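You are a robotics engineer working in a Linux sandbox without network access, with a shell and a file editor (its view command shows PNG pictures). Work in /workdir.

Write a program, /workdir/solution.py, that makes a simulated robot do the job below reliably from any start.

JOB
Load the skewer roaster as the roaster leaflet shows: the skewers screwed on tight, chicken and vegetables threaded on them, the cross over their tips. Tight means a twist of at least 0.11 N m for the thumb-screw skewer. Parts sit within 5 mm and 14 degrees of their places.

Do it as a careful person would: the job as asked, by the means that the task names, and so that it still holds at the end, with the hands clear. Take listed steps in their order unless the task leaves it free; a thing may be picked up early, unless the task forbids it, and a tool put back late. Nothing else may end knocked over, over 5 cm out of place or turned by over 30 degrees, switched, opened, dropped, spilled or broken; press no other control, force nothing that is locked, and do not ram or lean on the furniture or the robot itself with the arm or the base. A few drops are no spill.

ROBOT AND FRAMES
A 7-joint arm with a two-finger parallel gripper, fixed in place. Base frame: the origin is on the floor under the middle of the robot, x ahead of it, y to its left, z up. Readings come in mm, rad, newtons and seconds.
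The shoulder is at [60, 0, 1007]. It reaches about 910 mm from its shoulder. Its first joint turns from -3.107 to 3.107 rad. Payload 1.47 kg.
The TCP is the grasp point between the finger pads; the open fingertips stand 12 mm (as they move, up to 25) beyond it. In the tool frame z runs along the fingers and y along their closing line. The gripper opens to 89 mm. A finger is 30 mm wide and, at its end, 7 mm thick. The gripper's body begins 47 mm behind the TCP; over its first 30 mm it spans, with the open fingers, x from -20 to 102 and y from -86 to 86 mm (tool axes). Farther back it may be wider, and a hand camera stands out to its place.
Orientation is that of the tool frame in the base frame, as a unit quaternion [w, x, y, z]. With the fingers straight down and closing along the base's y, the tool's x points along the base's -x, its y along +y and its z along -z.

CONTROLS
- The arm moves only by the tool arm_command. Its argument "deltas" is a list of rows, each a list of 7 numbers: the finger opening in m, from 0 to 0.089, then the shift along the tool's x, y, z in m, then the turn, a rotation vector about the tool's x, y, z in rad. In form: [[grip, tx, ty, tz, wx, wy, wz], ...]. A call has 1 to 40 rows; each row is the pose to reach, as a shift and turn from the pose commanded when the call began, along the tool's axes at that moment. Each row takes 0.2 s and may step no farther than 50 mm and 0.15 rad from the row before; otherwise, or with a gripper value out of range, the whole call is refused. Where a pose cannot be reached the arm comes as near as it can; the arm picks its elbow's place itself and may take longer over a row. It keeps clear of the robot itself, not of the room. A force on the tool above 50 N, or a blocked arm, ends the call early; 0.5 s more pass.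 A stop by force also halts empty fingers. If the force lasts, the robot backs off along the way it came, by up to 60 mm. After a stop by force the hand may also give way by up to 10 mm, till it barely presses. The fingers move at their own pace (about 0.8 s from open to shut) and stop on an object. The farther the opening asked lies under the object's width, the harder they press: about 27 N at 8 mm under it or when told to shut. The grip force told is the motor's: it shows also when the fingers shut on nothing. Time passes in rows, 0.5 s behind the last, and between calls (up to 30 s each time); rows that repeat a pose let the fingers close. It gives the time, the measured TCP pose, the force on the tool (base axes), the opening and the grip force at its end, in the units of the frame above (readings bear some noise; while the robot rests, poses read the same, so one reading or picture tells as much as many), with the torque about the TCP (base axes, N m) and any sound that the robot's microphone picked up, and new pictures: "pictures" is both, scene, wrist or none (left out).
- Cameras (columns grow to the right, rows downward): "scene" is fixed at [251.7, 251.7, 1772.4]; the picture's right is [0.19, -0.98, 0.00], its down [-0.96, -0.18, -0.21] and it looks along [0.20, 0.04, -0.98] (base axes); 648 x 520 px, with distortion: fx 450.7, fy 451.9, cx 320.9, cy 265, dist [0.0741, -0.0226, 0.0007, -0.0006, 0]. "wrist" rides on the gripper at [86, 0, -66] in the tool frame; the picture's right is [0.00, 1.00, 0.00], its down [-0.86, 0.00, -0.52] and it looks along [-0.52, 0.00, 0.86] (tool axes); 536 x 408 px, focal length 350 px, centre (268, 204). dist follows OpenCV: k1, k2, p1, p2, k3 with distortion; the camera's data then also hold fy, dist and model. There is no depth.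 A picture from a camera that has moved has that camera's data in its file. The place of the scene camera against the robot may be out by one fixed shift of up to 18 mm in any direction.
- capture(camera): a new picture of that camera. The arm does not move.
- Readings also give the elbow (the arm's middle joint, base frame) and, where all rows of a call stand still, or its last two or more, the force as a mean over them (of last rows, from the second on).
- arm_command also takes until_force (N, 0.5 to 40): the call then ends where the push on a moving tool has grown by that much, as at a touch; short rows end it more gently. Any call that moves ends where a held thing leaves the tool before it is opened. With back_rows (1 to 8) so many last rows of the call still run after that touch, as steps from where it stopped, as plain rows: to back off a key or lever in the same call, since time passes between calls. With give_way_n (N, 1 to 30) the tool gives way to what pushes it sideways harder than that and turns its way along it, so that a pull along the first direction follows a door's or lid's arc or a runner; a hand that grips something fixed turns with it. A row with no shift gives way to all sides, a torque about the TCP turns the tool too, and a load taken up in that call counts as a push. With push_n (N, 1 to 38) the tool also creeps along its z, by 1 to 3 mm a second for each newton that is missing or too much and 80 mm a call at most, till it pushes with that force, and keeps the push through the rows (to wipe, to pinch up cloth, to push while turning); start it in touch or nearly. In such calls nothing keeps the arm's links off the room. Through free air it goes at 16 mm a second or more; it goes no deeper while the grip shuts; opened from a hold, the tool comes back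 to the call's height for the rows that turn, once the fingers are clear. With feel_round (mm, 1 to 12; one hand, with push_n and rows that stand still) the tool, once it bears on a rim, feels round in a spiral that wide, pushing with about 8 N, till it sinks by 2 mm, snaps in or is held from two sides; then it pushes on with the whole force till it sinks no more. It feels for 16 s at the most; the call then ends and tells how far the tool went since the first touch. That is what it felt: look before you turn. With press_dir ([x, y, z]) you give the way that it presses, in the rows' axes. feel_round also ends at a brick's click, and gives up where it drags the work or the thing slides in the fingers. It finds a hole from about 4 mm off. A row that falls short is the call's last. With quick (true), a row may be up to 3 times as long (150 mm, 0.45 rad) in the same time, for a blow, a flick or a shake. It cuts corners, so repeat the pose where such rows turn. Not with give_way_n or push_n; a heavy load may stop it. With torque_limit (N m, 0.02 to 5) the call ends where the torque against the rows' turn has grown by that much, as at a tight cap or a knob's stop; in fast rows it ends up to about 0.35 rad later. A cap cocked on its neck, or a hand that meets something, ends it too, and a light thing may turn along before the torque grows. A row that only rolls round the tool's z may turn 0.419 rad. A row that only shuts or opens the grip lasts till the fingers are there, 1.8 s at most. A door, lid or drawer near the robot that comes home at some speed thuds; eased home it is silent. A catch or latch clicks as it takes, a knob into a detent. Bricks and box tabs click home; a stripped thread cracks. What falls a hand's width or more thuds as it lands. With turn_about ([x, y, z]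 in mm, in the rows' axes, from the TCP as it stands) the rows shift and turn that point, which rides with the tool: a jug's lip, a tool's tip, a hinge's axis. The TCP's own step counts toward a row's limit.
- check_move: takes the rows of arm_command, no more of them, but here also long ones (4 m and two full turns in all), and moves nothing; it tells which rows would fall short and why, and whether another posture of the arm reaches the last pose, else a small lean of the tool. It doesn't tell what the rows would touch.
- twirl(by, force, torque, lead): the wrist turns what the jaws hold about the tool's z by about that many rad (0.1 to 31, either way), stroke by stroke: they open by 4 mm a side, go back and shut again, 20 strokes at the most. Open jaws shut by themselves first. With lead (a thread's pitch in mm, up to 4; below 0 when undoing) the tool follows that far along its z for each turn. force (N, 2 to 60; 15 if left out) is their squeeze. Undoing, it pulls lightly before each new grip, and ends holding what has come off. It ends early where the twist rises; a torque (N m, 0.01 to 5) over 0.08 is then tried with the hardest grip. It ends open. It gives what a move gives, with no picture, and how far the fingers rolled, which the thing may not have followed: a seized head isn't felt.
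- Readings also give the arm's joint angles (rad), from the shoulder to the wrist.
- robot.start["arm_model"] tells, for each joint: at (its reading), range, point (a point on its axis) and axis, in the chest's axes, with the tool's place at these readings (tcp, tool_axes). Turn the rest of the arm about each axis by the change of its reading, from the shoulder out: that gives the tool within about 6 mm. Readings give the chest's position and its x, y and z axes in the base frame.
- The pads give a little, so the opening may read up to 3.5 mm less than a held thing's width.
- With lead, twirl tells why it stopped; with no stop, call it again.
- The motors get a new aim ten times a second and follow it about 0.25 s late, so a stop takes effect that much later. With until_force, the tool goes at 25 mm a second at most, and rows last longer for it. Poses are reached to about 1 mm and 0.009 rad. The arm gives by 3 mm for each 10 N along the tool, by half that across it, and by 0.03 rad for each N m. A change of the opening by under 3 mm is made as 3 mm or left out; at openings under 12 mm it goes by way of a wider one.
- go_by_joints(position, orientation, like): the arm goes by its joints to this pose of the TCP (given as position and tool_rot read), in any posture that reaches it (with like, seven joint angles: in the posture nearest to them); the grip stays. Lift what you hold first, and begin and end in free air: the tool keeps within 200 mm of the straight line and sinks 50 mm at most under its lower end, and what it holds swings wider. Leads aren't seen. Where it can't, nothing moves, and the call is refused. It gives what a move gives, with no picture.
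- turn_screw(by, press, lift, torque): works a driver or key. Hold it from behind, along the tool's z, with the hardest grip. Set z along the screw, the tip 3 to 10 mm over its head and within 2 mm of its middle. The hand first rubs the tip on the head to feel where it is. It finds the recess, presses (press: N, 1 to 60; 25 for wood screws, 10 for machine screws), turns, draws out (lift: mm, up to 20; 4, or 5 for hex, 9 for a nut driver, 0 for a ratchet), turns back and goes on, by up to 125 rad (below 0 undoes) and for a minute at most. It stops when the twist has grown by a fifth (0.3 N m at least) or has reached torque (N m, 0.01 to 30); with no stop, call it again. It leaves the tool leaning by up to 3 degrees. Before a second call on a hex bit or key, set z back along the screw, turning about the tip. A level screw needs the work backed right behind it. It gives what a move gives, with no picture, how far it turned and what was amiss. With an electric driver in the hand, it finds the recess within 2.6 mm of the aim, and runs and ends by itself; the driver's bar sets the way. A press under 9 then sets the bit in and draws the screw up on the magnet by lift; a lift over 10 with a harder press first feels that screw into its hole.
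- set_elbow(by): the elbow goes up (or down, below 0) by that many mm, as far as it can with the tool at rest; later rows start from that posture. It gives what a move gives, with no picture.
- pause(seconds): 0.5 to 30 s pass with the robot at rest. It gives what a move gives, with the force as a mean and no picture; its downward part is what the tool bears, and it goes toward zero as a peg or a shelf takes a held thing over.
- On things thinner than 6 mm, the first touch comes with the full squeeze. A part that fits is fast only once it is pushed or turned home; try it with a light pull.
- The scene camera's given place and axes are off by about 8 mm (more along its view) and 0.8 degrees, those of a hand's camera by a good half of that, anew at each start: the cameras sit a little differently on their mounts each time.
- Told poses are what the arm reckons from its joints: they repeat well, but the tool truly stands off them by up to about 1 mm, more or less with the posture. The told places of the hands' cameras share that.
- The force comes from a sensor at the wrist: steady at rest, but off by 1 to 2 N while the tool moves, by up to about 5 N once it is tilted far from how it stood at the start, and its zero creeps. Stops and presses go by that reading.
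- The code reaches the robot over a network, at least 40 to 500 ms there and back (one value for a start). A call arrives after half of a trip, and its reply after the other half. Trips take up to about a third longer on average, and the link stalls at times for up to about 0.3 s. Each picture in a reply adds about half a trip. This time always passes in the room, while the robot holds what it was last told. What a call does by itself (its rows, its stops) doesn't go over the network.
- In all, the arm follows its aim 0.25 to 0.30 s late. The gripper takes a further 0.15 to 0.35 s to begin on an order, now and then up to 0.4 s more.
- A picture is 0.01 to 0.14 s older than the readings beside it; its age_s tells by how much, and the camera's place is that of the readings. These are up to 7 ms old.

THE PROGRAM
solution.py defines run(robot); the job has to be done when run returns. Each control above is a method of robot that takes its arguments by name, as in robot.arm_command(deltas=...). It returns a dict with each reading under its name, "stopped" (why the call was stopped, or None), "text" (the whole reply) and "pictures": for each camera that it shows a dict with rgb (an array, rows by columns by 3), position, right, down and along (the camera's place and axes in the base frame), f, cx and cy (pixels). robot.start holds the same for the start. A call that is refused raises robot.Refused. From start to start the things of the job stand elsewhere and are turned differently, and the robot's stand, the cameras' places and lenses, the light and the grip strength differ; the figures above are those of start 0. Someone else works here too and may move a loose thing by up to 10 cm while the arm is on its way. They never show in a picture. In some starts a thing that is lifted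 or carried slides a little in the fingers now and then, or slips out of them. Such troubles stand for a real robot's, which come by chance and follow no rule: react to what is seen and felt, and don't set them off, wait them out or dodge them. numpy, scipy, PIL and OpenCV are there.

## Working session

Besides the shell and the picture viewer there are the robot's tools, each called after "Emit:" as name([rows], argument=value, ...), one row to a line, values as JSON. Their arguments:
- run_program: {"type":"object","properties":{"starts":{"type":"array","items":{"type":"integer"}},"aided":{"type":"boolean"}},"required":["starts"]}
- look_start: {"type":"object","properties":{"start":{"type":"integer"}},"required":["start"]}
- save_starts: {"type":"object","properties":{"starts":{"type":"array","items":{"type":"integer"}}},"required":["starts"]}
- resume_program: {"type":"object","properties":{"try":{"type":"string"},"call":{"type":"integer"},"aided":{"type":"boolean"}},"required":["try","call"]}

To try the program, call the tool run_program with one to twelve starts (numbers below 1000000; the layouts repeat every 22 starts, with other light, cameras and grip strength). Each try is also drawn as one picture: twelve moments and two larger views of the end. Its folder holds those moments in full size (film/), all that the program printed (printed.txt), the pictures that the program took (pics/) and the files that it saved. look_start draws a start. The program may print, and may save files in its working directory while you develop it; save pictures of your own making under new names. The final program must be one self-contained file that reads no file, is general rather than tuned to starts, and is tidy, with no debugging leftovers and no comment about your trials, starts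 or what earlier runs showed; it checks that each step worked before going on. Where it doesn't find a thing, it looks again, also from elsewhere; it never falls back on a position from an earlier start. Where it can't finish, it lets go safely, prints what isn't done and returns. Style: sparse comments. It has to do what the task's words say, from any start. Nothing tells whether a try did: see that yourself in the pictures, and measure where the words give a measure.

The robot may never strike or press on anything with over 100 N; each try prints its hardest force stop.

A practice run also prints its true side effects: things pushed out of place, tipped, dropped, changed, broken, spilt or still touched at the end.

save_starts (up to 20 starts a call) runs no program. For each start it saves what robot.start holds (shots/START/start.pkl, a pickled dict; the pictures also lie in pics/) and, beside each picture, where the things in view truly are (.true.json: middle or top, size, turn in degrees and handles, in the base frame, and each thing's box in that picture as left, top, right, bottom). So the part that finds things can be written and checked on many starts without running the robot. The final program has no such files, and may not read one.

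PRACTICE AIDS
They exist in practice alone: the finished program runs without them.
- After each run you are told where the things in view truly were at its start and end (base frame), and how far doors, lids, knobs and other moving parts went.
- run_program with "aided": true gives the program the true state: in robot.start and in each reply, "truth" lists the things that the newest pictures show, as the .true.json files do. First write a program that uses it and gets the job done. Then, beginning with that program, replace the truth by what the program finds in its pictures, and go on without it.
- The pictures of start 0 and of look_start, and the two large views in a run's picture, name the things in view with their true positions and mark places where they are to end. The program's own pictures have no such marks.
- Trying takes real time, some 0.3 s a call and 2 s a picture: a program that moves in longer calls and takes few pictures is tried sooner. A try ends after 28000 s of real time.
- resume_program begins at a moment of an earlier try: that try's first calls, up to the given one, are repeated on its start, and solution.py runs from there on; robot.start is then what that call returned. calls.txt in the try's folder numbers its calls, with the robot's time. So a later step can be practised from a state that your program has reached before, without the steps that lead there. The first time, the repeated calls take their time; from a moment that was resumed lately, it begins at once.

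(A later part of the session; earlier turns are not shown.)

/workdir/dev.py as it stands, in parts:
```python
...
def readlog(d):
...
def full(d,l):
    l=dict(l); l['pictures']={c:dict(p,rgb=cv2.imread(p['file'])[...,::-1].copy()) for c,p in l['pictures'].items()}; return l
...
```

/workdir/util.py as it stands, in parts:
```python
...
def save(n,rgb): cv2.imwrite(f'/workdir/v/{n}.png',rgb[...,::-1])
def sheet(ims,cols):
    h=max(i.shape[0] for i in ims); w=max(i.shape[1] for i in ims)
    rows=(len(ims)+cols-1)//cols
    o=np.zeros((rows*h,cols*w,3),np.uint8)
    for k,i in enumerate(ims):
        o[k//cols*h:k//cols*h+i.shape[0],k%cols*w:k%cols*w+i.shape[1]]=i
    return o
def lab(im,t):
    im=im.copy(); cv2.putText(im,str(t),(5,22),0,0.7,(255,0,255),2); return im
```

```bash
cd /workdir && cat src/c_dish.py src/d_steel.py src/e_food.py; cat dev.py util.py edit.py lg.sh; ls runs | tail -30
```

```text
# ---------------------------------------------------------------- the dish

def find_rim(picture, z, centre, half):
    """The best place for the red rim, and the share of it that shows there."""
    grid = ground(centre, half + 110, 3.0, z + RIM_Z)
    red = picture.sample(picture.red / (picture.rgb[..., 0] + 40), grid) * picture.shows(grid)
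    thin = cv2.morphologyEx(red, cv2.MORPH_TOPHAT, cv2.getStructuringElement(cv2.MORPH_ELLIPSE, (9, 9)))
    marked = cv2.dilate(((thin > 0.1) & (red > 0.12)).astype(np.uint8), np.ones((3, 3)))
    r = radii(120, 3.0)
    score = mean_over(marked, np.abs(r - RIM_R - 1) < 2) - mean_over(marked, np.abs(r - 84) < 5)
    return peaks(score, grid, -1, 1, 1)[0]


def studs(dish):
    return dish[:3] + STUD_CIRCLE * heading(dish[3] + QUARTER * np.arange(4))


def find_studs(views, centre):
    """The dish's yaw, from the steel that is bluer than the enamel."""
    angles = np.radians(np.arange(90))
    patch = ground((0, 0), 8, 4.0, WASHER_Z).reshape(-1, 3)
    points = centre + STUD_CIRCLE * heading(angles[:, None] + QUARTER * np.arange(4))[:, :, None] + patch
    score = sum(view.sample(view.rgb[..., 2] / (view.rgb[..., 0] + 10), points).mean((1, 2)) for view in views)
    return angles[score.argmax()]


def rim_outline(view, dish):
    bead = circle(dish[:3] + RIM_Z * UP, RIM_R, 120)
    away = facing_away(view, bead)
    side = unit(np.cross(bead.points - view.place, bead.along))
    side *= np.sign((side * bead.out).sum(1, keepdims=True))
    enamel = circle(dish[:3] + ENAMEL_Z * UP, ENAMEL_R, 120)
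    return [Edge(bead.points + RIM_BEAD * side, bead.along, side, away > 0.1, "red"),
            Edge(bead.points - RIM_BEAD * side, bead.along, -side, away < 0.15, "red"),
            Edge(enamel.points, enamel.along, -enamel.out, away > 0.25, "red")]


def washer_outline(view, stud):
    top = circle(stud + WASHER_Z * UP, WASHER_R, 32)
    return [top._replace(shown=facing_away(view, top) > -0.05)]


def finger_outline(view):
    edges, pad = [], view.opening / 2 + 0.45
    for side in (-1, 1):
        for start, end, out in (([-11, pad, 11.9], [10, pad, 11.9], [0, -1, 0]),
                                ([-14.9, pad, 8], [-14.9, pad, -8], [0, -1, 0]),
                                ([15, pad + 3, 12], [15, pad + 5.5, 12], [0, 0, 1])):
            start, end, out = (np.array(v) * [1, side, 1] for v in (start, end, out))
            edge = line(view.world(start), view.world(end), 8, view.tool @ out)
            edges.append(edge._replace(channel="grey", sign=-1))
    return edges


def calibrate(views, mount, dish):
    """Fits the camera's mount and the dish's pose together, to the dish and the fingertips."""
    def outline(view, x, parts):
        mount.correct(x[4:])
        edges = rim_outline(view, x[:4])
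        if parts > 0:
            edges += [edge for stud in studs(x[:4]) for edge in washer_outline(view, stud)]
        return edges + (finger_outline(view) if parts > 1 else [])

    slack = np.array([30, 30, 30, 0.1, 5, 5, 5, 1, 1, 1])
    x = np.r_[dish[:3], 0, np.zeros(6)]
    x = fit(views, lambda v, x: outline(v, x, 0), x, slack, (24, 12, 6)).x
    mount.correct(x[4:])
    x[3] = find_studs(views, x[:3])
    x = fit(views, lambda v, x: outline(v, x, 1), x, slack, (6, 3)).x
    result = fit(views, lambda v, x: outline(v, x, 2), x, slack, (16, 5, 2))
    mount.correct(result.x[4:])
    return result._replace(x=result.x[:4])


def find_leaflet(views, centre, back):
    """The middle of the leaflet's foot, where wood turns to paper, the way it leans, and how clear it is."""
    depths, sides = np.meshgrid(np.arange(-120, 200, 4.0), np.arange(-480, 480, 4.0))
    kernel = np.tile(np.r_[np.ones(6), 0, -np.ones(6)], (int(LEAFLET_HALF / 2), 1)).astype(np.float32)
    found = []
    for yaw in back + np.radians(np.arange(-45, 46, 3)):
        grid = centre + depths[..., None] * heading(yaw) + sides[..., None] * heading(yaw + QUARTER)
        total, weight = np.zeros((2,) + depths.shape, np.float32)
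        for view in views:
            colours, shown = view.sample(view.rgb, grid), view.shows(grid)
            total += shown * (np.clip(np.ptp(colours, axis=2) / (colours.max(2) + 5), 0.15, 0.45) - 0.3)
            weight += shown
        score = cv2.filter2D(total / np.maximum(weight, 1), -1, kernel / np.abs(kernel).sum() / 0.15)
        found += [(foot, yaw, value) for foot, value in peaks(score, grid, -1, 1, 1)]
    return max(found, key=lambda each: each[2])


# ---------------------------------------------------------------- skewers and the cross

def slopes(view):
    """The picture's gradient, relative to its brightness."""
    image = cv2.GaussianBlur(np.log(view.rgb + 25), (0, 0), 0.7)
    return cv2.Sobel(image, -1, 1, 0) / 8, cv2.Sobel(image, -1, 0, 1) / 8


def upright_edges(view):
    """From 0 to 1: how clearly each pixel lies on an edge that is upright in the room."""
    rows, columns = np.indices(view.grey.shape)
    points = view.place + 300 * view.ray(np.stack([columns, rows], -1))
    up = unit(view.project(points + UP) - view.project(points))
    dx, dy = slopes(view)
    across = np.abs(dx * up[..., 1:] - dy * up[..., :1]).max(2)
    along = np.abs(dx * up[..., :1] + dy * up[..., 1:]).max(2)
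    return cv2.dilate(np.clip((across - 2 * along) / 0.04, 0, 1).astype(np.float32), np.ones((2, 2)))


def find_rods(views, centre, half, floor):
    """Feet of upright skewers: places over which several views show both flanks of a rod."""
    grid = ground(centre, half, 1.5, floor)
    total, weight = np.zeros((2,) + grid.shape[:2])
    for view in views:
        edges = upright_edges(view)
        side = ROD_R * unit(np.cross(grid - view.place, UP))
        aside = np.linalg.norm((grid - view.place)[..., :2], axis=-1) > 25
        for height in np.linspace(NUT_H + 8, SKEWER_H - 10, 7):
            points = grid + height * UP
            shown = view.shows(points) & aside
            total += shown * np.minimum(view.sample(edges, points + side), view.sample(edges, points - side))
            weight += shown
    return peaks(total / np.maximum(weight, 14), grid, 0.4, 24, 12)


def rod_outline(view, foot, axis=UP, low=NUT_H + 5, high=SKEWER_H - 8, count=16):
    return flanks(view, foot + low * axis, foot + high * axis, ROD_R, count)


def nut_outline(view, foot, axes=np.eye(3)):
    axis = axes[:, 2]
    top, bottom = circle(foot + NUT_H * axis, NUT_R - 0.2, 24, axes), circle(foot, NUT_R - 0.2, 24, axes)
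    return [top, bottom._replace(shown=(unit(view.place - foot) * bottom.out).sum(1) > 0.1)] + flanks(
        view, foot + 3 * axis, foot + (NUT_H - 3) * axis, NUT_R - 0.2, 4)


def fit_skewer(views, foot):
    """Where an upright skewer's foot stands."""
    x = fit(views, rod_outline, foot, (5, 5, 0.01), (4, 2)).x
    return fit(views, lambda view, x: rod_outline(view, x) + nut_outline(view, x), x, (5, 5, 5), (4, 2))


def locate_skewers(views, centre, half, counter):
    fits = [fit_skewer(views, foot) for foot, _ in find_rods(views, centre, half, counter + TRAY_FLOOR)]
    return [Thing("skewer", each.x, 0.0) for each in fits if each.support > 0.72 and each.seen > 80]


def plate_outline(top, axes):
    """The cross's flat part: the sides and ends of its arms, and their eyes."""
    edges = []
    for k in range(4):
        along, across = heading(k * QUARTER) @ axes.T, heading((k + 1) * QUARTER) @ axes.T
        end = top + ARM_LENGTH * along
        edges += [line(top + 22 * along + side * ARM_HALF * across, end - 2 * along + side * ARM_HALF * across,
                       10, side * across) for side in (-1, 1)]
        edges += [line(end - 7 * across, end + 7 * across, 4, along), circle(top + STUD_CIRCLE * along, EYE_R, 12, axes)]
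    return edges


def find_cross(views, centre, half, floor):
    """The best place and yaw for the cross's outline, and how much of it shows there."""
    step = 1.5
    grid = ground(centre, half + 75, step, floor + PLATE_H)
    images = [cv2.GaussianBlur(np.log(view.sample(view.grey, grid) + 25), (0, 0), 0.6) for view in views]
    gradients = [(cv2.Sobel(image, -1, 1, 0) / 8, cv2.Sobel(image, -1, 0, 1) / 8) for image in images]
    shown = [cv2.erode(view.shows(grid).astype(np.uint8), np.ones((5, 5))) for view in views]
    best = (None, -1.0)
    for yaw in np.radians(np.arange(0, 90, 3)):
        edges = plate_outline(np.zeros(3), turn(yaw * UP))
        score = 1.0
        for k in range(4):
            kernel = np.zeros((101, 101), np.float32)
            for edge in edges[4 * k:4 * k + 2]:
                ends = (edge.points[[0, -1], :2] / step + 50) * 16
                cv2.line(kernel, *map(tuple, ends.astype(int)), 1.0, 1, cv2.LINE_8, 4)
            c, s = np.cos(yaw + k * QUARTER), np.sin(yaw + k * QUARTER)
            clear = sum(np.clip((np.abs(c * dy - s * dx) - 2 * np.abs(c * dx + s * dy)) / 0.015, 0, 1) * mask
                        for (dx, dy), mask in zip(gradients, shown))
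            score = score * (np.maximum(mean_over(clear / np.maximum(sum(shown), 1), kernel), 0) + 0.05)
        place, value = peaks(score ** 0.25, grid, -1, 1, 1)[0]
        if value > best[1]:
            best = (np.r_[place, yaw], value)
    return best


def fit_cross(views, cross):
    """The middle of the plate's top and its yaw."""
    return fit(views, lambda view, x: plate_outline(x[:3], turn(x[3] * UP)), cross, (5, 5, 3, 0.1), (6, 3, 2))


def locate_cross(views, centre, half, counter):
    cross = fit_cross(views, find_cross(views, centre, half, counter + TRAY_FLOOR)[0])
    found = cross.support > 0.62 and cross.seen > 130
    return [Thing("cross", cross.x[:3] - PLATE_H * UP, cross.x[3])] if found else []


# ---------------------------------------------------------------- food

def food_kind(colours):
    """Tells the food by the hue of its least glaring pixels; None if they are of no food."""
    colours = colours.reshape(-1, 3)
    saturation = np.ptp(colours, axis=1) / (colours.max(1) + 5)
    r, g, b = colours[saturation >= np.quantile(saturation, 0.6)].mean(0)
    hue = (g - b) / max(r - b, 1)
    if np.quantile(saturation, 0.8) < 0.22 or b > min(r, g) + 25:
        return None
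    return "pepper" if hue < 0.18 else "chicken" if hue < 0.56 else "courgette" if hue > 0.82 else None


def top_face(hole, axes=np.eye(3)):
    return np.concatenate([circle(hole, radius, 16, axes).points for radius in (7, 10, 13)])


def find_food(view, centre, half, floor):
    """The kind and the top of each piece whose hole shows in this view."""
    grid = ground(centre, half, 1.0, floor + 22)
    bright = cv2.GaussianBlur(view.sample(view.rgb.max(2), grid), (0, 0), 1.0) + 8
    ring = (np.abs(radii(9, 1.0) - 7.5) < 0.7).astype(np.uint8)
    score = (1 - bright / cv2.erode(bright, ring)) * cv2.erode(view.shows(grid).astype(np.uint8), ring)
    found = []
    for point, _ in peaks(score, grid, 0.3, 20, 24):
        kind = food_kind(view.sample(view.rgb, top_face(point)))
        if kind:
            found.append((kind, view.on_level(view.project(point), floor + FOOD_H[kind])))
    return found


def hole_outline(hole, radius):
    edge = circle(hole, radius, 20)
    return [edge._replace(out=-edge.out, channel="bright")]


def fit_hole(views, hole, slack):
    """The middle of a piece's hole, at its top."""
    result = fit(views, lambda view, x: hole_outline(x[:3], x[3]), np.r_[hole, HOLE_R], (*slack, 0.5), (6, 3, 2))
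    return result._replace(x=result.x[:3])


def hole_yaw(views, hole):
    """The yaw of a piece's flats, from the corners of its square hole."""
    angles = np.linspace(0, 2 * np.pi, 48, endpoint=False)
    points = hole + np.arange(1, 6.6, 0.25)[:, None, None] * heading(angles)
    corners = 0j
    for view in views:
        if view.shows(points).all():
            light = view.sample(view.rgb.max(2), points)
            inside, outside = light[:4].mean(), np.quantile(light[-4:], 0.2)
            dark = np.clip(2 * (outside - light) / max(outside - inside, 5) - 0.6, 0, 1)
            corners += (dark.sum(0) * np.exp(4j * angles)).mean()
    return np.angle(-corners) / 4


def meeting_point(views, points):
    """Where the views' lines of sight to these points come nearest to each other."""
    sights = [unit(point - view.place) for view, point in zip(views, points)]
    normals = [np.eye(3) - np.outer(sight, sight) for sight in sights]
    return np.linalg.solve(sum(normals) + 1e-4 * np.eye(3),
                           sum(n @ point for n, point in zip(normals, points)) + 1e-4 * np.mean(points, 0))


def locate_food(views, centre, half, counter):
    """The pieces whose holes show in two views or more."""
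    groups = []
    for view in views:
        for kind, top in find_food(view, centre, half, counter + TRAY_FLOOR):
            group = next((group for group in groups if apart(group[0][2], top) < 11), None)
            if group is None:
                groups.append([(view, kind, top)])
            else:
                group.append((view, kind, top))
    things = []
    for group in groups:
        if len(group) > 1:
            showing, kinds, tops = zip(*group)
            kind = max(kinds, key=kinds.count)
            hole = fit_hole(showing, meeting_point(showing, tops), (5, 5, 5))
            foot = hole.x - (FOOD_H[kind] - HOLE_SUNK) * UP
            if hole.support > 0.6 and -4 < foot[2] - counter < DISH_FLOOR + 6:
                things.append(Thing(kind, foot, hole_yaw(showing, hole.x)))
    return things


import pickle,numpy as np,cv2,time,glob
from util import save,sheet,lab
np.set_printoptions(suppress=True,linewidth=200,precision=2)
exec(''.join(open(f).read() for f in sorted(glob.glob('/workdir/src/*.py'))))
def draw(view,edges,z=3,box=None):
    im=cv2.resize(view.rgb.astype(np.uint8),None,fx=z,fy=z,interpolation=cv2.INTER_CUBIC)
    U=[]
    for e in edges:
        uv=(view.project(e.points)+.5)*z-.5; sh=np.broadcast_to(e.shown,len(uv)); U.append(uv)
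        for p,s in zip(uv,sh):
            if s: cv2.circle(im,(int(p[0]*8),int(p[1]*8)),8,(0,255,0),-1,cv2.LINE_AA,3)
    if box:
        U=np.concatenate(U); c=(U.min(0)+U.max(0))/2; im=cv2.getRectSubPix(im,box,tuple(map(float,c)))
    return im
def setup(d):
    T,L=pickle.load(open(f'/workdir/runs/{d}/log.pkl','rb')); m=Mount(L[0]); V=[View(l,m) for l in L]
    for v,l in zip(V,L): v.tag=l['tag']
    B=[v for v in V if v.tag=='base']; c=find_rim(B[0],740,B[0].tcp,200)[0]
    r=calibrate([B[i] for i in (0,1,2,4)],m,at(c,740)); return T,V,m,r
def readlog(d):
    L=[]; f=open(f'/workdir/runs/{d}/log.pkl','rb')
    while True:
        try: L.append(pickle.load(f))
        except EOFError: break
    for c in ('wrist','scene'):
        fs=sorted(glob.glob(f'/workdir/runs/{d}/pics/*_{c}.png'),key=lambda f:int(f.split('/')[-1].split('_')[0])); ls=[l for l in L if c in l['pictures']]
        for l,f in zip(ls[::-1],fs[::-1]): l['pictures'][c]['file']=f
    return L
def full(d,l):
    l=dict(l); l['pictures']={c:dict(p,rgb=cv2.imread(p['file'])[...,::-1].copy()) for c,p in l['pictures'].items()}; return l
def data(d):
    L=readlog(d); m=Mount(L[0]); V=[]
    for l in L[1:]:
        if 'wrist' in l['pictures']:
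            v=View(full(d,l),m); v.tag=l['tag']; v.n=l['n']; v.truth=l.get('truth'); V.append(v)
    B=[v for v in V if v.tag=='base'][:4]; c=find_rim(B[0],740,B[0].tcp,200)[0]
    r=calibrate(B,m,at(c,740)); T={}
    for l in L:
        for t in l.get('truth') or []: T[t['name'],tuple(t['centre'])]=t
    return list(T.values()),V,m,r
import pickle, json, numpy as np, cv2
def load(s): return pickle.load(open(f'/workdir/shots/{s}/start.pkl','rb'))
def truth(s,c='scene'): return json.load(open(f'/workdir/shots/{s}/pics/000_{c}.true.json'))['things']
def save(n,rgb): cv2.imwrite(f'/workdir/v/{n}.png',rgb[...,::-1])
def sheet(ims,cols):
    h=max(i.shape[0] for i in ims); w=max(i.shape[1] for i in ims)
    rows=(len(ims)+cols-1)//cols
    o=np.zeros((rows*h,cols*w,3),np.uint8)
    for k,i in enumerate(ims):
        o[k//cols*h:k//cols*h+i.shape[0],k%cols*w:k%cols*w+i.shape[1]]=i
    return o
def lab(im,t):
    im=im.copy(); cv2.putText(im,str(t),(5,22),0,0.7,(255,0,255),2); return im
def sub(path, old, new, count=1):
    s = open('/workdir/' + path).read()
    assert s.count(old) >= 1, (path, old[:60])
    assert count != 1 or s.count(old) == 1, ('twice', path, old[:60])
    open('/workdir/' + path, 'w').write(s.replace(old, new))
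def between(path, start, end, new):
    s = open('/workdir/' + path).read()
    a = s.index(start); b = s.index(end, a + 1) if end else len(s)
    open('/workdir/' + path, 'w').write(s[:a] + new + s[b:])
#!/bin/bash
# lg.sh RUN from to
cut -c1-220 runs/$1/log.txt | sed 's/np.float64//g; s/array//g' | awk -v a=${2:-0} -v b=${3:-99999} '$1+0>=a && $1+0<=b' | grep -v "STOP stopped in row.*as much\|STOP.*changed by as" | tr -s ' '
003_start0
004_start0
005_start0
005_start1
005_start5
006_start0
007_start0
008_start0
009_start0
010_start0
011_start0
012_start0
013_start0
014_start13
014_start18
014_start2
014_start21
014_start25
014_start30
014_start34
014_start7
015_start0
016_start13
016_start18
016_start2
016_start8
```

```bash
cd /workdir && cat runs/016_start8/log.txt | head -120; ls runs/016_start8; tail -30 runs/016_start8/printed.txt
```

```text
0 == find_dish
5 redo [-0.27  1.32 -0.17] 0.002
7 dish Fit(x=array([472.81, 373.9 , 739.22,   0.  ]), support=np.float64(0.9806201550387597), seen=np.int64(1290)) [ 5.65 -4.35  1.23]
7 == take_stock
9 redo [ 0.34 -1.32  0.38] 0.006
11 survey [278.13 588.84 739.22] ['ch', 'ch', 'ch', 'co', 'ch', 'ch', 'ch', 'ch', 'co', 'pe', 'pe', 'ch']
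12 redo [-0.44 -0.17  1.72] 0.007
13 redo [-0.14  0.93  0.12] 0.006
15 redo [ 0.61  0.14 -1.42] 0.008
18 survey [667.49 158.97 739.22] ['sk', 'sk', 'sk', 'sk', 'cr']
18 leaflet [669.17 419.83 739.22] 0.841 0.704
18 == screw_on 1
21 redo [ 0.82 -1.08  0.51] 0.007
22 redo [-0.98  0.02 -0.49] 0.006
23 refine [-0.03 -0.01 -0.4 ] 0.928 0.878 74
23 take [566.85 186.88 742.01] twist -0.0 lean 0.0 room 33.783 ERR [-0.15  0.88 -1.99] -43
25 grip 4.8 26.4 [-0.05  0.02  0.11]
26 in hand 0 [-1.11  0.13  0.  ] [] 0.875 grip 4.8 26.6 TRUE [-0.71 -0.05 -2.04] tilt 0
28 redo [ 1.88  0.88 -0.01] 0.013
29 track [-0.29 -0.16  0.05 -0.  ] 0.988 166
29 in hand 1 [ 0.   -0.01  0.12] [] 0.924 grip 4.8 26.1 TRUE [ 0.16 -0.17 -1.84] tilt 0
31 STOP stopped in row 5: the force on the tool changed by as much as was aske
31 stud True [-0.66 -0.18 -0.53] [-0.22 -0.1  99.21]
34 STOP stopped in row 6: the force on the tool changed by as much as was aske
34 pull -0.3 [-2.25 -1.95 -2.29] [-2.2 -1.8 -3.2]
47 == tighten 1
48 track [ 0.21 -0.27 -0.23  0.  ] 0.96 223
68 tighten 1.621 0.3 [0.06 0.12 0.12 0.18] zero -0.051 -0.027
69 == screw_on 2
70 redo [-1.13 -0.36 -0.64] 0.007
72 redo [ 0.09 -0.01  0.86] 0.005
74 refine [ 0.02 -0.01 -0.42] 0.933 0.932 74
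74 take [517.71 140.1  742.43] twist 0.0 lean 0.0 room 32.309 ERR [ 0.71  1.1  -1.57] -43
76 grip 4.8 26.1 [-0.21 -0.   -0.02]
77 in hand 0 [-1.14  0.14 -0.  ] [] 0.828 grip 4.8 26.4 TRUE [-0.21  0.38 -1.45] tilt 0
79 track [-0.26  0.42  0.48 -0.  ] 0.971 171
79 in hand 1 [-0.   -0.01  0.24] [] 0.833 grip 4.8 26.4 TRUE [ 0.36 -0.17 -2.19] tilt 0
81 STOP stopped in row 6: the force on the tool changed by as much as was aske
81 stud True [-0.29 -0.38 -0.32] [-0.88 -0.2  99.2 ]
84 STOP stopped in row 5: the force on the tool changed by as much as was aske
84 pull -0.3 [ 1.62  0.38 -2.12] [-0.1 -0.1 -0.9]
97 == tighten 2
98 track [ 0.1  -0.16  0.22 -0.  ] 0.962 266
122 tighten 2.035 0.554 [ 0.04  0.09  0.15  0.13  0.08 -0.    0.12] zero -0.074 -0.06
141 tighten 2.373 0.22 [0.15 0.14 0.14 0.24] zero -0.066 -0.08
142 == screw_on 0
143 redo [-1.18 -0.99 -0.29] 0.006
146 refine [-0.07  0.11 -0.29] 0.91 0.892 74
146 take [635.76 114.05 742.56] twist -0.0 lean 0.0 room 35.539 ERR [49.76 47.05 -1.44] -43
148 grip 4.8 26.1 [-0.26  0.35 -0.04]
149 in hand 0 [-1.01 -0.46  0.02] [] 0.879 grip 4.8 26.2 TRUE [-57.91  37.5    5.98] tilt 0
151 track [-0.68 -0.11 -0.05  0.01] 0.961 181
151 in hand 1 [-0.01  0.   -0.07] [] 0.875 grip 4.8 26.3 TRUE [56.07 56.97 20.32] tilt 0
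153 STOP stopped in row 7: the force on the tool changed by as much as was aske
153 stud True [ 0.48 -0.36  0.39] [-0.85  0.14 98.89]
156 STOP stopped in row 4: the force on the tool changed by as much as was aske
156 pull -0.6 [ 2.55 -1.99 -1.75] [ 2.5 -0.7 -0.4]
159 redo [-0.26  1.38  0.  ] 0.01
170 == tighten 0
171 track [ 0.14  0.53 -0.12 -0.  ] 0.952 269
207 tighten -1.812 0.535 [0.09 0.02 0.12 0.16 0.16 0.14 0.14 0.17 0.2 ] zero -0.048 -0.011
208 == screw_on 3
210 redo [-0.58  0.27  0.86] 0.004
212 refine [ 0.03 -0.15 -0.33] 0.91 0.892 74
212 take [586.31  67.54 742.18] twist 0.0 lean 0.0 room 84.046 ERR [ 0.31  0.54 -1.82] -43
214 grip 4.8 26.1 [-0.21 -0.54 -0.87]
215 in hand 0 [-1.28  0.46  0.01] [] 0.844 grip 4.8 26.6 TRUE [-0.89  0.56 -1.65] tilt 0
216 STOP stopped in row 8: the held thing left the tool; the commanded pose is 
216 TROUBLE the arm was stopped: stopped in row 8: the held thing left the tool; the commanded pose is now the measured one
218 == screw_on 3
221 survey [255.95 567.56 739.22] ['co', 'ch', 'ch', 'ch', 'ch', 'ch', 'ch', 'ch', 'co', 'ch', 'pe']
224 survey [688.11 180.74 739.22] ['cr']
227 survey [370.7  740.39 739.22] ['ch', 'ch', 'ch']
230 survey [847.22 313.87 739.22] []
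233 survey [ 88.6  609.7  739.22] ['ch', 'ch', 'ch', 'ch', 'ch']
236 survey [748.47  19.07 739.22] ['cr']
237 redo [-0.13 -0.87 -0.42] 0.005
239 redo [0.43 0.64 0.98] 0.005
241 survey [432.01 329.44 739.22] ['pe', 'co', 'co']
241 TROUBLE no skewer was found within reach
243 == screw_on 3
244 redo [-0.45 -0.69 -1.42] 0.004
245 redo [ 0.25  0.11 -0.92] 0.009
248 survey [255.95 567.56 739.22] ['ch', 'ch', 'ch', 'ch', 'ch', 'ch', 'co', 'pe', 'ch', 'ch']
249 redo [-0.93 -0.16  0.62] 0.008
251 redo [-0.02 -0.52 -0.9 ] 0.004
252 redo [-0.92  0.08  0.2 ] 0.004
257 redo [-1.05 -0.65 -0.05] 0.006
258 survey [688.11 180.74 739.22] ['cr']
259 redo [-0.51 -0.36  1.46] 0.002
262 survey [370.7  740.39 739.22] ['ch', 'ch', 'ch']
263 redo [ 1.53  1.71 -1.24] 0.011
266 redo [ 0.89  0.33 -0.24] 0.008
267 survey [847.22 313.87 739.22] []
269 redo [0.09 0.47 1.78] 0.006
271 survey [ 88.6  609.7  739.22] ['ch', 'ch', 'ch', 'ch', 'ch']
273 redo [ 3.85  3.3  -0.9 ] 0.007
276 survey [748.47  19.07 739.22] ['cr']
279 redo [-0.03  0.43  0.88] 0.005
280 survey [432.01 329.44 739.22] ['co', 'co', 'pe']
280 TROUBLE no skewer was found within reach
282 == screw_on 3
283 redo [-0.95 -0.61  0.58] 0.003
286 survey [255.95 567.56 739.22] ['ch', 'ch', 'ch', 'ch', 'co', 'ch', 'ch', 'ch', 'pe', 'pe']
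287 redo [0.45 0.9  0.22] 0.007
293 survey [688.11 180.74 739.22] ['cr']
294 redo [-0.59  0.45 -1.74] 0.006
297 survey [370.7  740.39 739.22] ['ch', 'ch', 'ch', 'ch', 'pe']
298 redo [-0.01 -1.37 -1.34] 0.005
301 survey [847.22 313.87 739.22] []
302 redo [-0.41  1.15 -1.12] 0.005
305 survey [ 88.6  609.7  739.22] ['ch', 'ch', 'ch', 'ch', 'ch']
306 redo [ 1.94  2.16 -0.9 ] 0.009
309 survey [748.47  19.07 739.22] ['cr']
310 redo [ 1.47  1.83 -0.62] 0.005
313 survey [432.01 329.44 739.22] ['pe', 'co', 'co']
313 TROUBLE no skewer was found within reach
315 == screw_on 3
318 survey [255.95 567.56 739.22] ['co', 'ch', 'ch', 'ch', 'ch', 'ch', 'ch', 'ch', 'pe', 'pe']
322 redo [ 0.   -0.61 -0.85] 0.002
calls.txt
film
film.png
log.pkl
log.txt
pics
printed.txt
solution.py
Not finished: no skewer was found within reach
```

View /workdir/runs/016_start8/film.png

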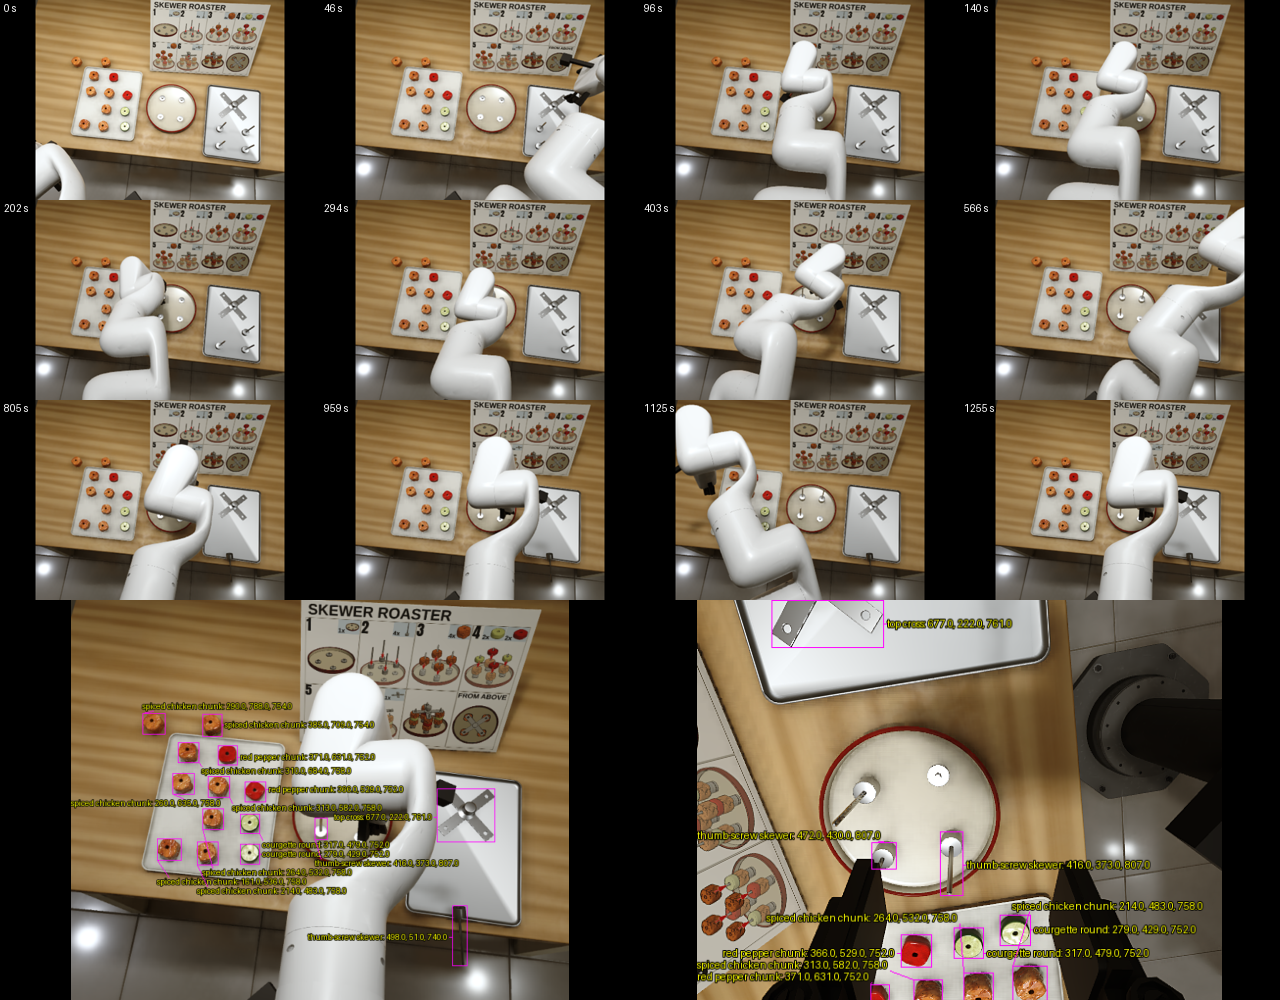

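```bash
cd /workdir && ./lg.sh 016_start2 | grep -v redo | tail -30; python - <<'E'
from dev import *
L=readlog('016_start8')
for l in L[214:219]:
    print(l['n'],l['call'],l['kw'],l['text'][:700]); print()
for t in L[7]['truth']+L[18]['truth']: print({k:v for k,v in t.items() if k not in('box',)})
E
```

```text
277 take [455.19 440.57 743.62] twist -0.499 lean 0.0 room 11.96 ERR [ 0.19 -0.43 -0.38] -2
279 grip 36.7 7.0 [0.31 0.43 0.06]
280 in hand 0 [-0.25 -0.56 0. ] [] 0.65 grip 36.7 7.4 TRUE [-0.27 -0.16 -1.06] tilt 0
281 track [ 0.01 -0.24 -0.04 0. ] 0.927 193
281 in hand 1 [-0. -0. -0.01] [] 0.8 grip 36.7 7.5 TRUE [ 0.42 -0.05 -0.93] tilt 0
286 threaded chicken False over seat 18.072 lowest 18.0 twist 0.329
289 == thread 2 chicken
293 refine [-0.11 0.01 -0.07] 0.983 1.0 20
293 take [356.12 341.58 743.53] twist 0.361 lean 0.0 room 11.02 ERR [ 0.12 -0.42 -0.47] -1
295 grip 36.7 8.0 [-0.22 -0.48 0.05]
296 in hand 0 [-0.54 0.02 0. ] [] 0.65 grip 36.7 7.5 TRUE [-0.16 -0.75 -0.78] tilt 0
298 track [-0.33 0.45 -0.25 0. ] 0.905 222
298 in hand 1 [ 0. -0.01 -0.2 ] [] 0.65 grip 36.7 7.5 TRUE [-0.04 0.45 -0.51] tilt 1
302 threaded chicken False over seat 18.172 lowest 18.0 twist 0.37
305 == thread 3 chicken
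309 refine [-0.04 0.17 0.11] 0.95 0.95 20
309 take [471.84 512.58 742.76] twist -0.474 lean 0.0 room 33.091 ERR [-0.16 -0.42 -1.24] -2
311 grip 36.7 8.6 [-0.14 -0.08 0.71]
312 in hand 0 [-0.99 -0. -0. ] [] 0.8 grip 36.7 8.7 TRUE [ 0.24 -0.38 -0.95] tilt 0
313 track [ 0.11 -0.16 0.04 -0.01] 0.869 237
313 in hand 1 [ 0. 0. -0.05] [] 0.8 grip 36.7 8.6 TRUE [ 0.41 0.01 -1.53] tilt 0
318 threaded chicken False over seat 17.058 lowest 17.0 twist 0.483
321 == thread 0 courgette
325 refine [-0.04 0.01 0.17] 0.883 1.0 20
325 take [458.34 337.86 742.84] twist -0.0 lean 0.0 room 30.664 ERR [ 0.34 -0.14 -1.16] -16
327 grip 33.1 23.5 [0.36 0.74 0.03]
328 STOP stopped in row 1: the held thing left the tool; the commanded pose is 
328 TROUBLE the arm was stopped: stopped in row 1: the held thing left the tool; the commanded pose is now the measured one
329 STOP stopped in row 5: the held thing left the tool; the commanded pose is 
329 END calls 329 sim 877.4 cpu 30.111
214 arm_command {'deltas': ([0.0, 0.0, 0.0, 0.0, 0.0, 0.0, 0.0], 3)} time: 534.6
position: [586.1, 67.0, 840.3]
tool_rot: [0.0, 0.998, 0.064, -0.001]
force: [-0.6, 0.4, 1.1]
mean force: [-0.51, 0.27, 1.1]
torque: [-0.03, -0.05, 0.01]
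gripper_width: 4.8
grip_force: 26.1
joint angles: [0.857, 0.492, -0.806, 1.946, 0.454, 0.894, -0.311]
elbow: [200.0, 104.2, 1248.0]
joints allow a turn about the tool's z of: [3.665, -2.967]
chest position: [0.0, -0.2, 1007.1]
chest axes: [[1.0, 0.0, 0.0], [0.0, 1.0, 0.0], [0.0, 0.0, 1.0]]

215 arm_command {'deltas': ([0.0, 0.0, 0.0, -0.008, 0.0, 0.0, 1.3821105983207384e-16], 5), 'pictures': 'wrist'} time: 536.3
position: [586.6, 67.3, 848.8]
tool_rot: [0.0, 0.998, 0.064, -0.001]
force: [-0.4, 0.4, -0.4]
mean force: [-0.37, 0.35, -0.21]
torque: [-0.07, -0.04, 0.0]
gripper_width: 4.8
grip_force: 26.6
joint angles: [0.862, 0.478, -0.815, 1.939, 0.436, 0.911, -0.3]
elbow: [198.0, 101.9, 1251.0]
joints allow a turn about the tool's z of: [3.665, -2.967]
chest position: [0.0, -0.2, 1007.1]
chest axes: [[1.0, 0.0, 0.0], [0.0, 1.0, 0.0], [0.0, 0.0, 1.0]]

216 arm_command {'deltas': ([0.0, -0.07021242329436068, -0.2430646295838761, -0.02017498139067993, -0.0, -0.0, -2.77628222201471], 24)} time: 538.5
position: [572.1, 127.5, 868.9]
tool_rot: [0.002, 0.923, 0.386, 0.001]
force: [-0.7, 0.4, 1.0]
torque: [-0.08, -0.08, 0.01]
gripper_width: 0.0
grip_force: 21.5
joint angles: [0.869, 0.377, -0.681, 1.948, 0.291, 0.915, -0.75]
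elbow: [179.1, 89.9, 1265.1]
joints allow a turn about the tool's z of: [4.189, -2.443]
chest position: [0.0, -0.2, 1007.1]
chest axes: [[1.0, 0.0, 0.0], [0.0, 1.0, 0.0], [0.0, 0.0, 1.0]]
stopped in row 8: the held thing left the tool; the commanded pose is now the measured one

217 arm_command {'deltas': ([0.01, 0.0, 0.0, 0.0, 0.0, 0.0, 0.0], 3)} time: 540.1
position: [572.0, 127.5, 869.0]
tool_rot: [0.002, 0.923, 0.386, 0.001]
force: [-0.3, 0.3, 0.8]
mean force: [-0.33, 0.32, 0.87]
torque: [-0.05, -0.02, 0.01]
gripper_width: 10.0
grip_force: 0.0
joint angles: [0.867, 0.375, -0.681, 1.948, 0.291, 0.915, -0.75]
elbow: [179.1, 89.9, 1265.1]
joints allow a turn about the tool's z of: [4.189, -2.443]
chest position: [0.0, -0.2, 1007.1]
chest axes: [[1.0, 0.0, 0.0], [0.0, 1.0, 0.0], [0.0, 0.0, 1.0]]

218 arm_command {'deltas': ([0.01, 1.0657543192839451e-05, 0.00015753401593528204, -0.03532234480955902, 0.004459866919074233, 5.939389486605592e-19, 1.3456418188718076e-06], 4)} time: 541.5
position: [572.0, 127.4, 903.8]
tool_rot: [0.002, 0.923, 0.386, 0.001]
force: [-0.5, 0.4, 0.6]
mean force: [-0.65, 0.29, 0.77]
torque: [-0.07, -0.06, 0.0]
gripper_width: 10.0
grip_force: 0.1
joint angles: [0.88, 0.319, -0.696, 1.908, 0.239, 0.997, -0.716]
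elbow: [169.0, 79.0, 1271.9]
joints allow a turn about the tool's z of: [4.189, -2.443]
chest position: [0.0, -0.2, 1007.1]
chest axes: [[1.0, 0.0, 0.0], [0.0, 1.0, 0.0], [0.0, 0.0, 1.0]]

{'name': 'spiced chicken chunk', 'centre': [310.0, 684.0, 758.0], 'size': [38.0, 38.0, 28.0], 'yaw': -45.0, 'tilt': 0, 'foot_top_z': [744.0, 772.0]}
{'name': 'spiced chicken chunk', 'centre': [385.0, 709.0, 754.0], 'size': [38.0, 38.0, 28.0], 'yaw': 70.0, 'tilt': 0, 'foot_top_z': [740.0, 768.0]}
{'name': 'red pepper chunk', 'centre': [371.0, 631.0, 752.0], 'size': [38.0, 38.0, 16.0], 'yaw': -38.0, 'tilt': 0, 'foot_top_z': [744.0, 760.0]}
{'name': 'spiced chicken chunk', 'centre': [260.0, 635.0, 758.0], 'size': [38.0, 38.0, 28.0], 'yaw': -20.0, 'tilt': 0, 'foot_top_z': [744.0, 772.0]}
{'name': 'spiced chicken chunk', 'centre': [313.0, 582.0, 758.0], 'size': [38.0, 38.0, 28.0], 'yaw': 20.0, 'tilt': 0, 'foot_top_z': [744.0, 772.0]}
{'name': 'courgette round', 'centre': [317.0, 479.0, 752.0], 'size': [38.0, 38.0, 16.0], 'yaw': -25.0, 'tilt': 0, 'foot_top_z': [744.0, 760.0]}
{'name': 'spiced chicken chunk', 'centre': [290.0, 788.0, 754.0], 'size': [38.0, 38.0, 28.0], 'yaw': 14.0, 'tilt': 0, 'foot_top_z': [740.0, 768.0]}
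{'name': 'spiced chicken chunk', 'centre': [264.0, 532.0, 758.0], 'size': [38.0, 38.0, 28.0], 'yaw': 45.0, 'tilt': 0, 'foot_top_z': [744.0, 772.0]}
{'name': 'courgette round', 'centre': [279.0, 429.0, 752.0], 'size': [38.0, 38.0, 16.0], 'yaw': 111.0, 'tilt': 0, 'foot_top_z': [744.0, 760.0]}
{'name': 'spiced chicken chunk', 'centre': [161.0, 536.0, 758.0], 'size': [38.0, 38.0, 28.0], 'yaw': 30.0, 'tilt': 0, 'foot_top_z': [744.0, 772.0]}
{'name': 'spiced chicken chunk', 'centre': [214.0, 483.0, 758.0], 'size': [38.0, 38.0, 28.0], 'yaw': 70.0, 'tilt': 0, 'foot_top_z': [744.0, 772.0]}
{'name': 'red pepper chunk', 'centre': [366.0, 529.0, 752.0], 'size': [38.0, 38.0, 16.0], 'yaw': 15.0, 'tilt': 0, 'foot_top_z': [744.0, 760.0]}
{'name': 'top cross', 'centre': [677.0, 222.0, 761.0], 'size': [114.0, 114.0, 34.0], 'yaw': -47.0, 'tilt': 0, 'foot_top_z': [744.0, 778.0]}
{'name': 'thumb-screw skewer', 'centre': [517.0, 139.0, 800.0], 'size': [26.0, 26.0, 112.0], 'yaw': -47.0, 'tilt': 0, 'foot_top_z': [744.0, 856.0]}
{'name': 'thumb-screw skewer', 'centre': [586.0, 67.0, 800.0], 'size': [26.0, 26.0, 112.0], 'yaw': -47.0, 'tilt': 0, 'foot_top_z': [744.0, 856.0]}
{'name': 'thumb-screw skewer', 'centre': [567.0, 186.0, 800.0], 'size': [26.0, 26.0, 112.0], 'yaw': -47.0, 'tilt': 0, 'foot_top_z': [744.0, 856.0]}
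{'name': 'spiced chicken chunk', 'centre': [310.0, 684.0, 758.0], 'size': [38.0, 38.0, 28.0], 'yaw': -45.0, 'tilt': 0, 'foot_top_z': [744.0, 772.0]}
{'name': 'spiced chicken chunk', 'centre': [385.0, 709.0, 754.0], 'size': [38.0, 38.0, 28.0], 'yaw': 70.0, 'tilt': 0, 'foot_top_z': [740.0, 768.0]}
{'name': 'red pepper chunk', 'centre': [371.0, 631.0, 752.0], 'size': [38.0, 38.0, 16.0], 'yaw': -38.0, 'tilt': 0, 'foot_top_z': [744.0, 760.0]}
{'name': 'spiced chicken chunk', 'centre': [260.0, 635.0, 758.0], 'size': [38.0, 38.0, 28.0], 'yaw': -20.0, 'tilt': 0, 'foot_top_z': [744.0, 772.0]}
{'name': 'spiced chicken chunk', 'centre': [313.0, 582.0, 758.0], 'size': [38.0, 38.0, 28.0], 'yaw': 20.0, 'tilt': 0, 'foot_top_z': [744.0, 772.0]}
{'name': 'courgette round', 'centre': [317.0, 479.0, 752.0], 'size': [38.0, 38.0, 16.0], 'yaw': -25.0, 'tilt': 0, 'foot_top_z': [744.0, 760.0]}
{'name': 'spiced chicken chunk', 'centre': [290.0, 788.0, 754.0], 'size': [38.0, 38.0, 28.0], 'yaw': 14.0, 'tilt': 0, 'foot_top_z': [740.0, 768.0]}
{'name': 'spiced chicken chunk', 'centre': [264.0, 532.0, 758.0], 'size': [38.0, 38.0, 28.0], 'yaw': 45.0, 'tilt': 0, 'foot_top_z': [744.0, 772.0]}
{'name': 'courgette round', 'centre': [279.0, 429.0, 752.0], 'size': [38.0, 38.0, 16.0], 'yaw': 111.0, 'tilt': 0, 'foot_top_z': [744.0, 760.0]}
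{'name': 'spiced chicken chunk', 'centre': [161.0, 536.0, 758.0], 'size': [38.0, 38.0, 28.0], 'yaw': 30.0, 'tilt': 0, 'foot_top_z': [744.0, 772.0]}
{'name': 'spiced chicken chunk', 'centre': [214.0, 483.0, 758.0], 'size': [38.0, 38.0, 28.0], 'yaw': 70.0, 'tilt': 0, 'foot_top_z': [744.0, 772.0]}
{'name': 'red pepper chunk', 'centre': [366.0, 529.0, 752.0], 'size': [38.0, 38.0, 16.0], 'yaw': 15.0, 'tilt': 0, 'foot_top_z': [744.0, 760.0]}
{'name': 'top cross', 'centre': [677.0, 222.0, 761.0], 'size': [114.0, 114.0, 34.0], 'yaw': -47.0, 'tilt': 0, 'foot_top_z': [744.0, 778.0]}
{'name': 'thumb-screw skewer', 'centre': [517.0, 139.0, 800.0], 'size': [26.0, 26.0, 112.0], 'yaw': -47.0, 'tilt': 0, 'foot_top_z': [744.0, 856.0]}
{'name': 'thumb-screw skewer', 'centre': [586.0, 67.0, 800.0], 'size': [26.0, 26.0, 112.0], 'yaw': -47.0, 'tilt': 0, 'foot_top_z': [744.0, 856.0]}
{'name': 'thumb-screw skewer', 'centre': [567.0, 186.0, 800.0], 'size': [26.0, 26.0, 112.0], 'yaw': -47.0, 'tilt': 0, 'foot_top_z': [744.0, 856.0]}
```

```bash
cd /workdir && python - <<'E'
from dev import *
d='016_start8'
L=readlog(d)
ims=[lab(full(d,l)['pictures']['wrist']['rgb'],l['n']) for l in L if 'wrist' in l['pictures'] and l['n'] in (222,223,224,234,235,236)]
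save('a',sheet(ims,3))
for l in L[219:240]:
    for t in l.get('truth') or []:
        if 'skewer' in t['name'] and t['tilt']>3: print(l['n'],t)
E
```

```text
219 {'name': 'thumb-screw skewer', 'centre': [498.0, 51.0, 740.0], 'size': [26.0, 26.0, 112.0], 'yaw': 131.0, 'tilt': 114, 'foot_top_z': [701.0, 779.0]}
220 {'name': 'thumb-screw skewer', 'centre': [498.0, 51.0, 740.0], 'size': [26.0, 26.0, 112.0], 'yaw': 131.0, 'tilt': 114, 'foot_top_z': [701.0, 779.0]}
221 {'name': 'thumb-screw skewer', 'centre': [498.0, 51.0, 740.0], 'size': [26.0, 26.0, 112.0], 'yaw': 131.0, 'tilt': 114, 'foot_top_z': [701.0, 779.0]}
222 {'name': 'thumb-screw skewer', 'centre': [498.0, 51.0, 740.0], 'size': [26.0, 26.0, 112.0], 'yaw': 131.0, 'tilt': 114, 'foot_top_z': [701.0, 779.0]}
223 {'name': 'thumb-screw skewer', 'centre': [498.0, 51.0, 740.0], 'size': [26.0, 26.0, 112.0], 'yaw': 131.0, 'tilt': 114, 'foot_top_z': [701.0, 779.0]}
224 {'name': 'thumb-screw skewer', 'centre': [498.0, 51.0, 740.0], 'size': [26.0, 26.0, 112.0], 'yaw': 131.0, 'tilt': 114, 'foot_top_z': [701.0, 779.0]}
225 {'name': 'thumb-screw skewer', 'centre': [498.0, 51.0, 740.0], 'size': [26.0, 26.0, 112.0], 'yaw': 131.0, 'tilt': 114, 'foot_top_z': [701.0, 779.0]}
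226 {'name': 'thumb-screw skewer', 'centre': [498.0, 51.0, 740.0], 'size': [26.0, 26.0, 112.0], 'yaw': 131.0, 'tilt': 114, 'foot_top_z': [701.0, 779.0]}
227 {'name': 'thumb-screw skewer', 'centre': [498.0, 51.0, 740.0], 'size': [26.0, 26.0, 112.0], 'yaw': 131.0, 'tilt': 114, 'foot_top_z': [701.0, 779.0]}
228 {'name': 'thumb-screw skewer', 'centre': [498.0, 51.0, 740.0], 'size': [26.0, 26.0, 112.0], 'yaw': 131.0, 'tilt': 114, 'foot_top_z': [701.0, 779.0]}
229 {'name': 'thumb-screw skewer', 'centre': [498.0, 51.0, 740.0], 'size': [26.0, 26.0, 112.0], 'yaw': 131.0, 'tilt': 114, 'foot_top_z': [701.0, 779.0]}
230 {'name': 'thumb-screw skewer', 'centre': [498.0, 51.0, 740.0], 'size': [26.0, 26.0, 112.0], 'yaw': 131.0, 'tilt': 114, 'foot_top_z': [701.0, 779.0]}
231 {'name': 'thumb-screw skewer', 'centre': [498.0, 51.0, 740.0], 'size': [26.0, 26.0, 112.0], 'yaw': 131.0, 'tilt': 114, 'foot_top_z': [701.0, 779.0]}
232 {'name': 'thumb-screw skewer', 'centre': [498.0, 51.0, 740.0], 'size': [26.0, 26.0, 112.0], 'yaw': 131.0, 'tilt': 114, 'foot_top_z': [701.0, 779.0]}
233 {'name': 'thumb-screw skewer', 'centre': [498.0, 51.0, 740.0], 'size': [26.0, 26.0, 112.0], 'yaw': 131.0, 'tilt': 114, 'foot_top_z': [701.0, 779.0]}
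234 {'name': 'thumb-screw skewer', 'centre': [498.0, 51.0, 740.0], 'size': [26.0, 26.0, 112.0], 'yaw': 131.0, 'tilt': 114, 'foot_top_z': [701.0, 779.0]}
235 {'name': 'thumb-screw skewer', 'centre': [498.0, 51.0, 740.0], 'size': [26.0, 26.0, 112.0], 'yaw': 131.0, 'tilt': 114, 'foot_top_z': [701.0, 779.0]}
236 {'name': 'thumb-screw skewer', 'centre': [498.0, 51.0, 740.0], 'size': [26.0, 26.0, 112.0], 'yaw': 131.0, 'tilt': 114, 'foot_top_z': [701.0, 779.0]}
237 {'name': 'thumb-screw skewer', 'centre': [498.0, 51.0, 740.0], 'size': [26.0, 26.0, 112.0], 'yaw': 131.0, 'tilt': 114, 'foot_top_z': [701.0, 779.0]}
238 {'name': 'thumb-screw skewer', 'centre': [498.0, 51.0, 740.0], 'size': [26.0, 26.0, 112.0], 'yaw': 131.0, 'tilt': 114, 'foot_top_z': [701.0, 779.0]}
239 {'name': 'thumb-screw skewer', 'centre': [498.0, 51.0, 740.0], 'size': [26.0, 26.0, 112.0], 'yaw': 131.0, 'tilt': 114, 'foot_top_z': [701.0, 779.0]}
```

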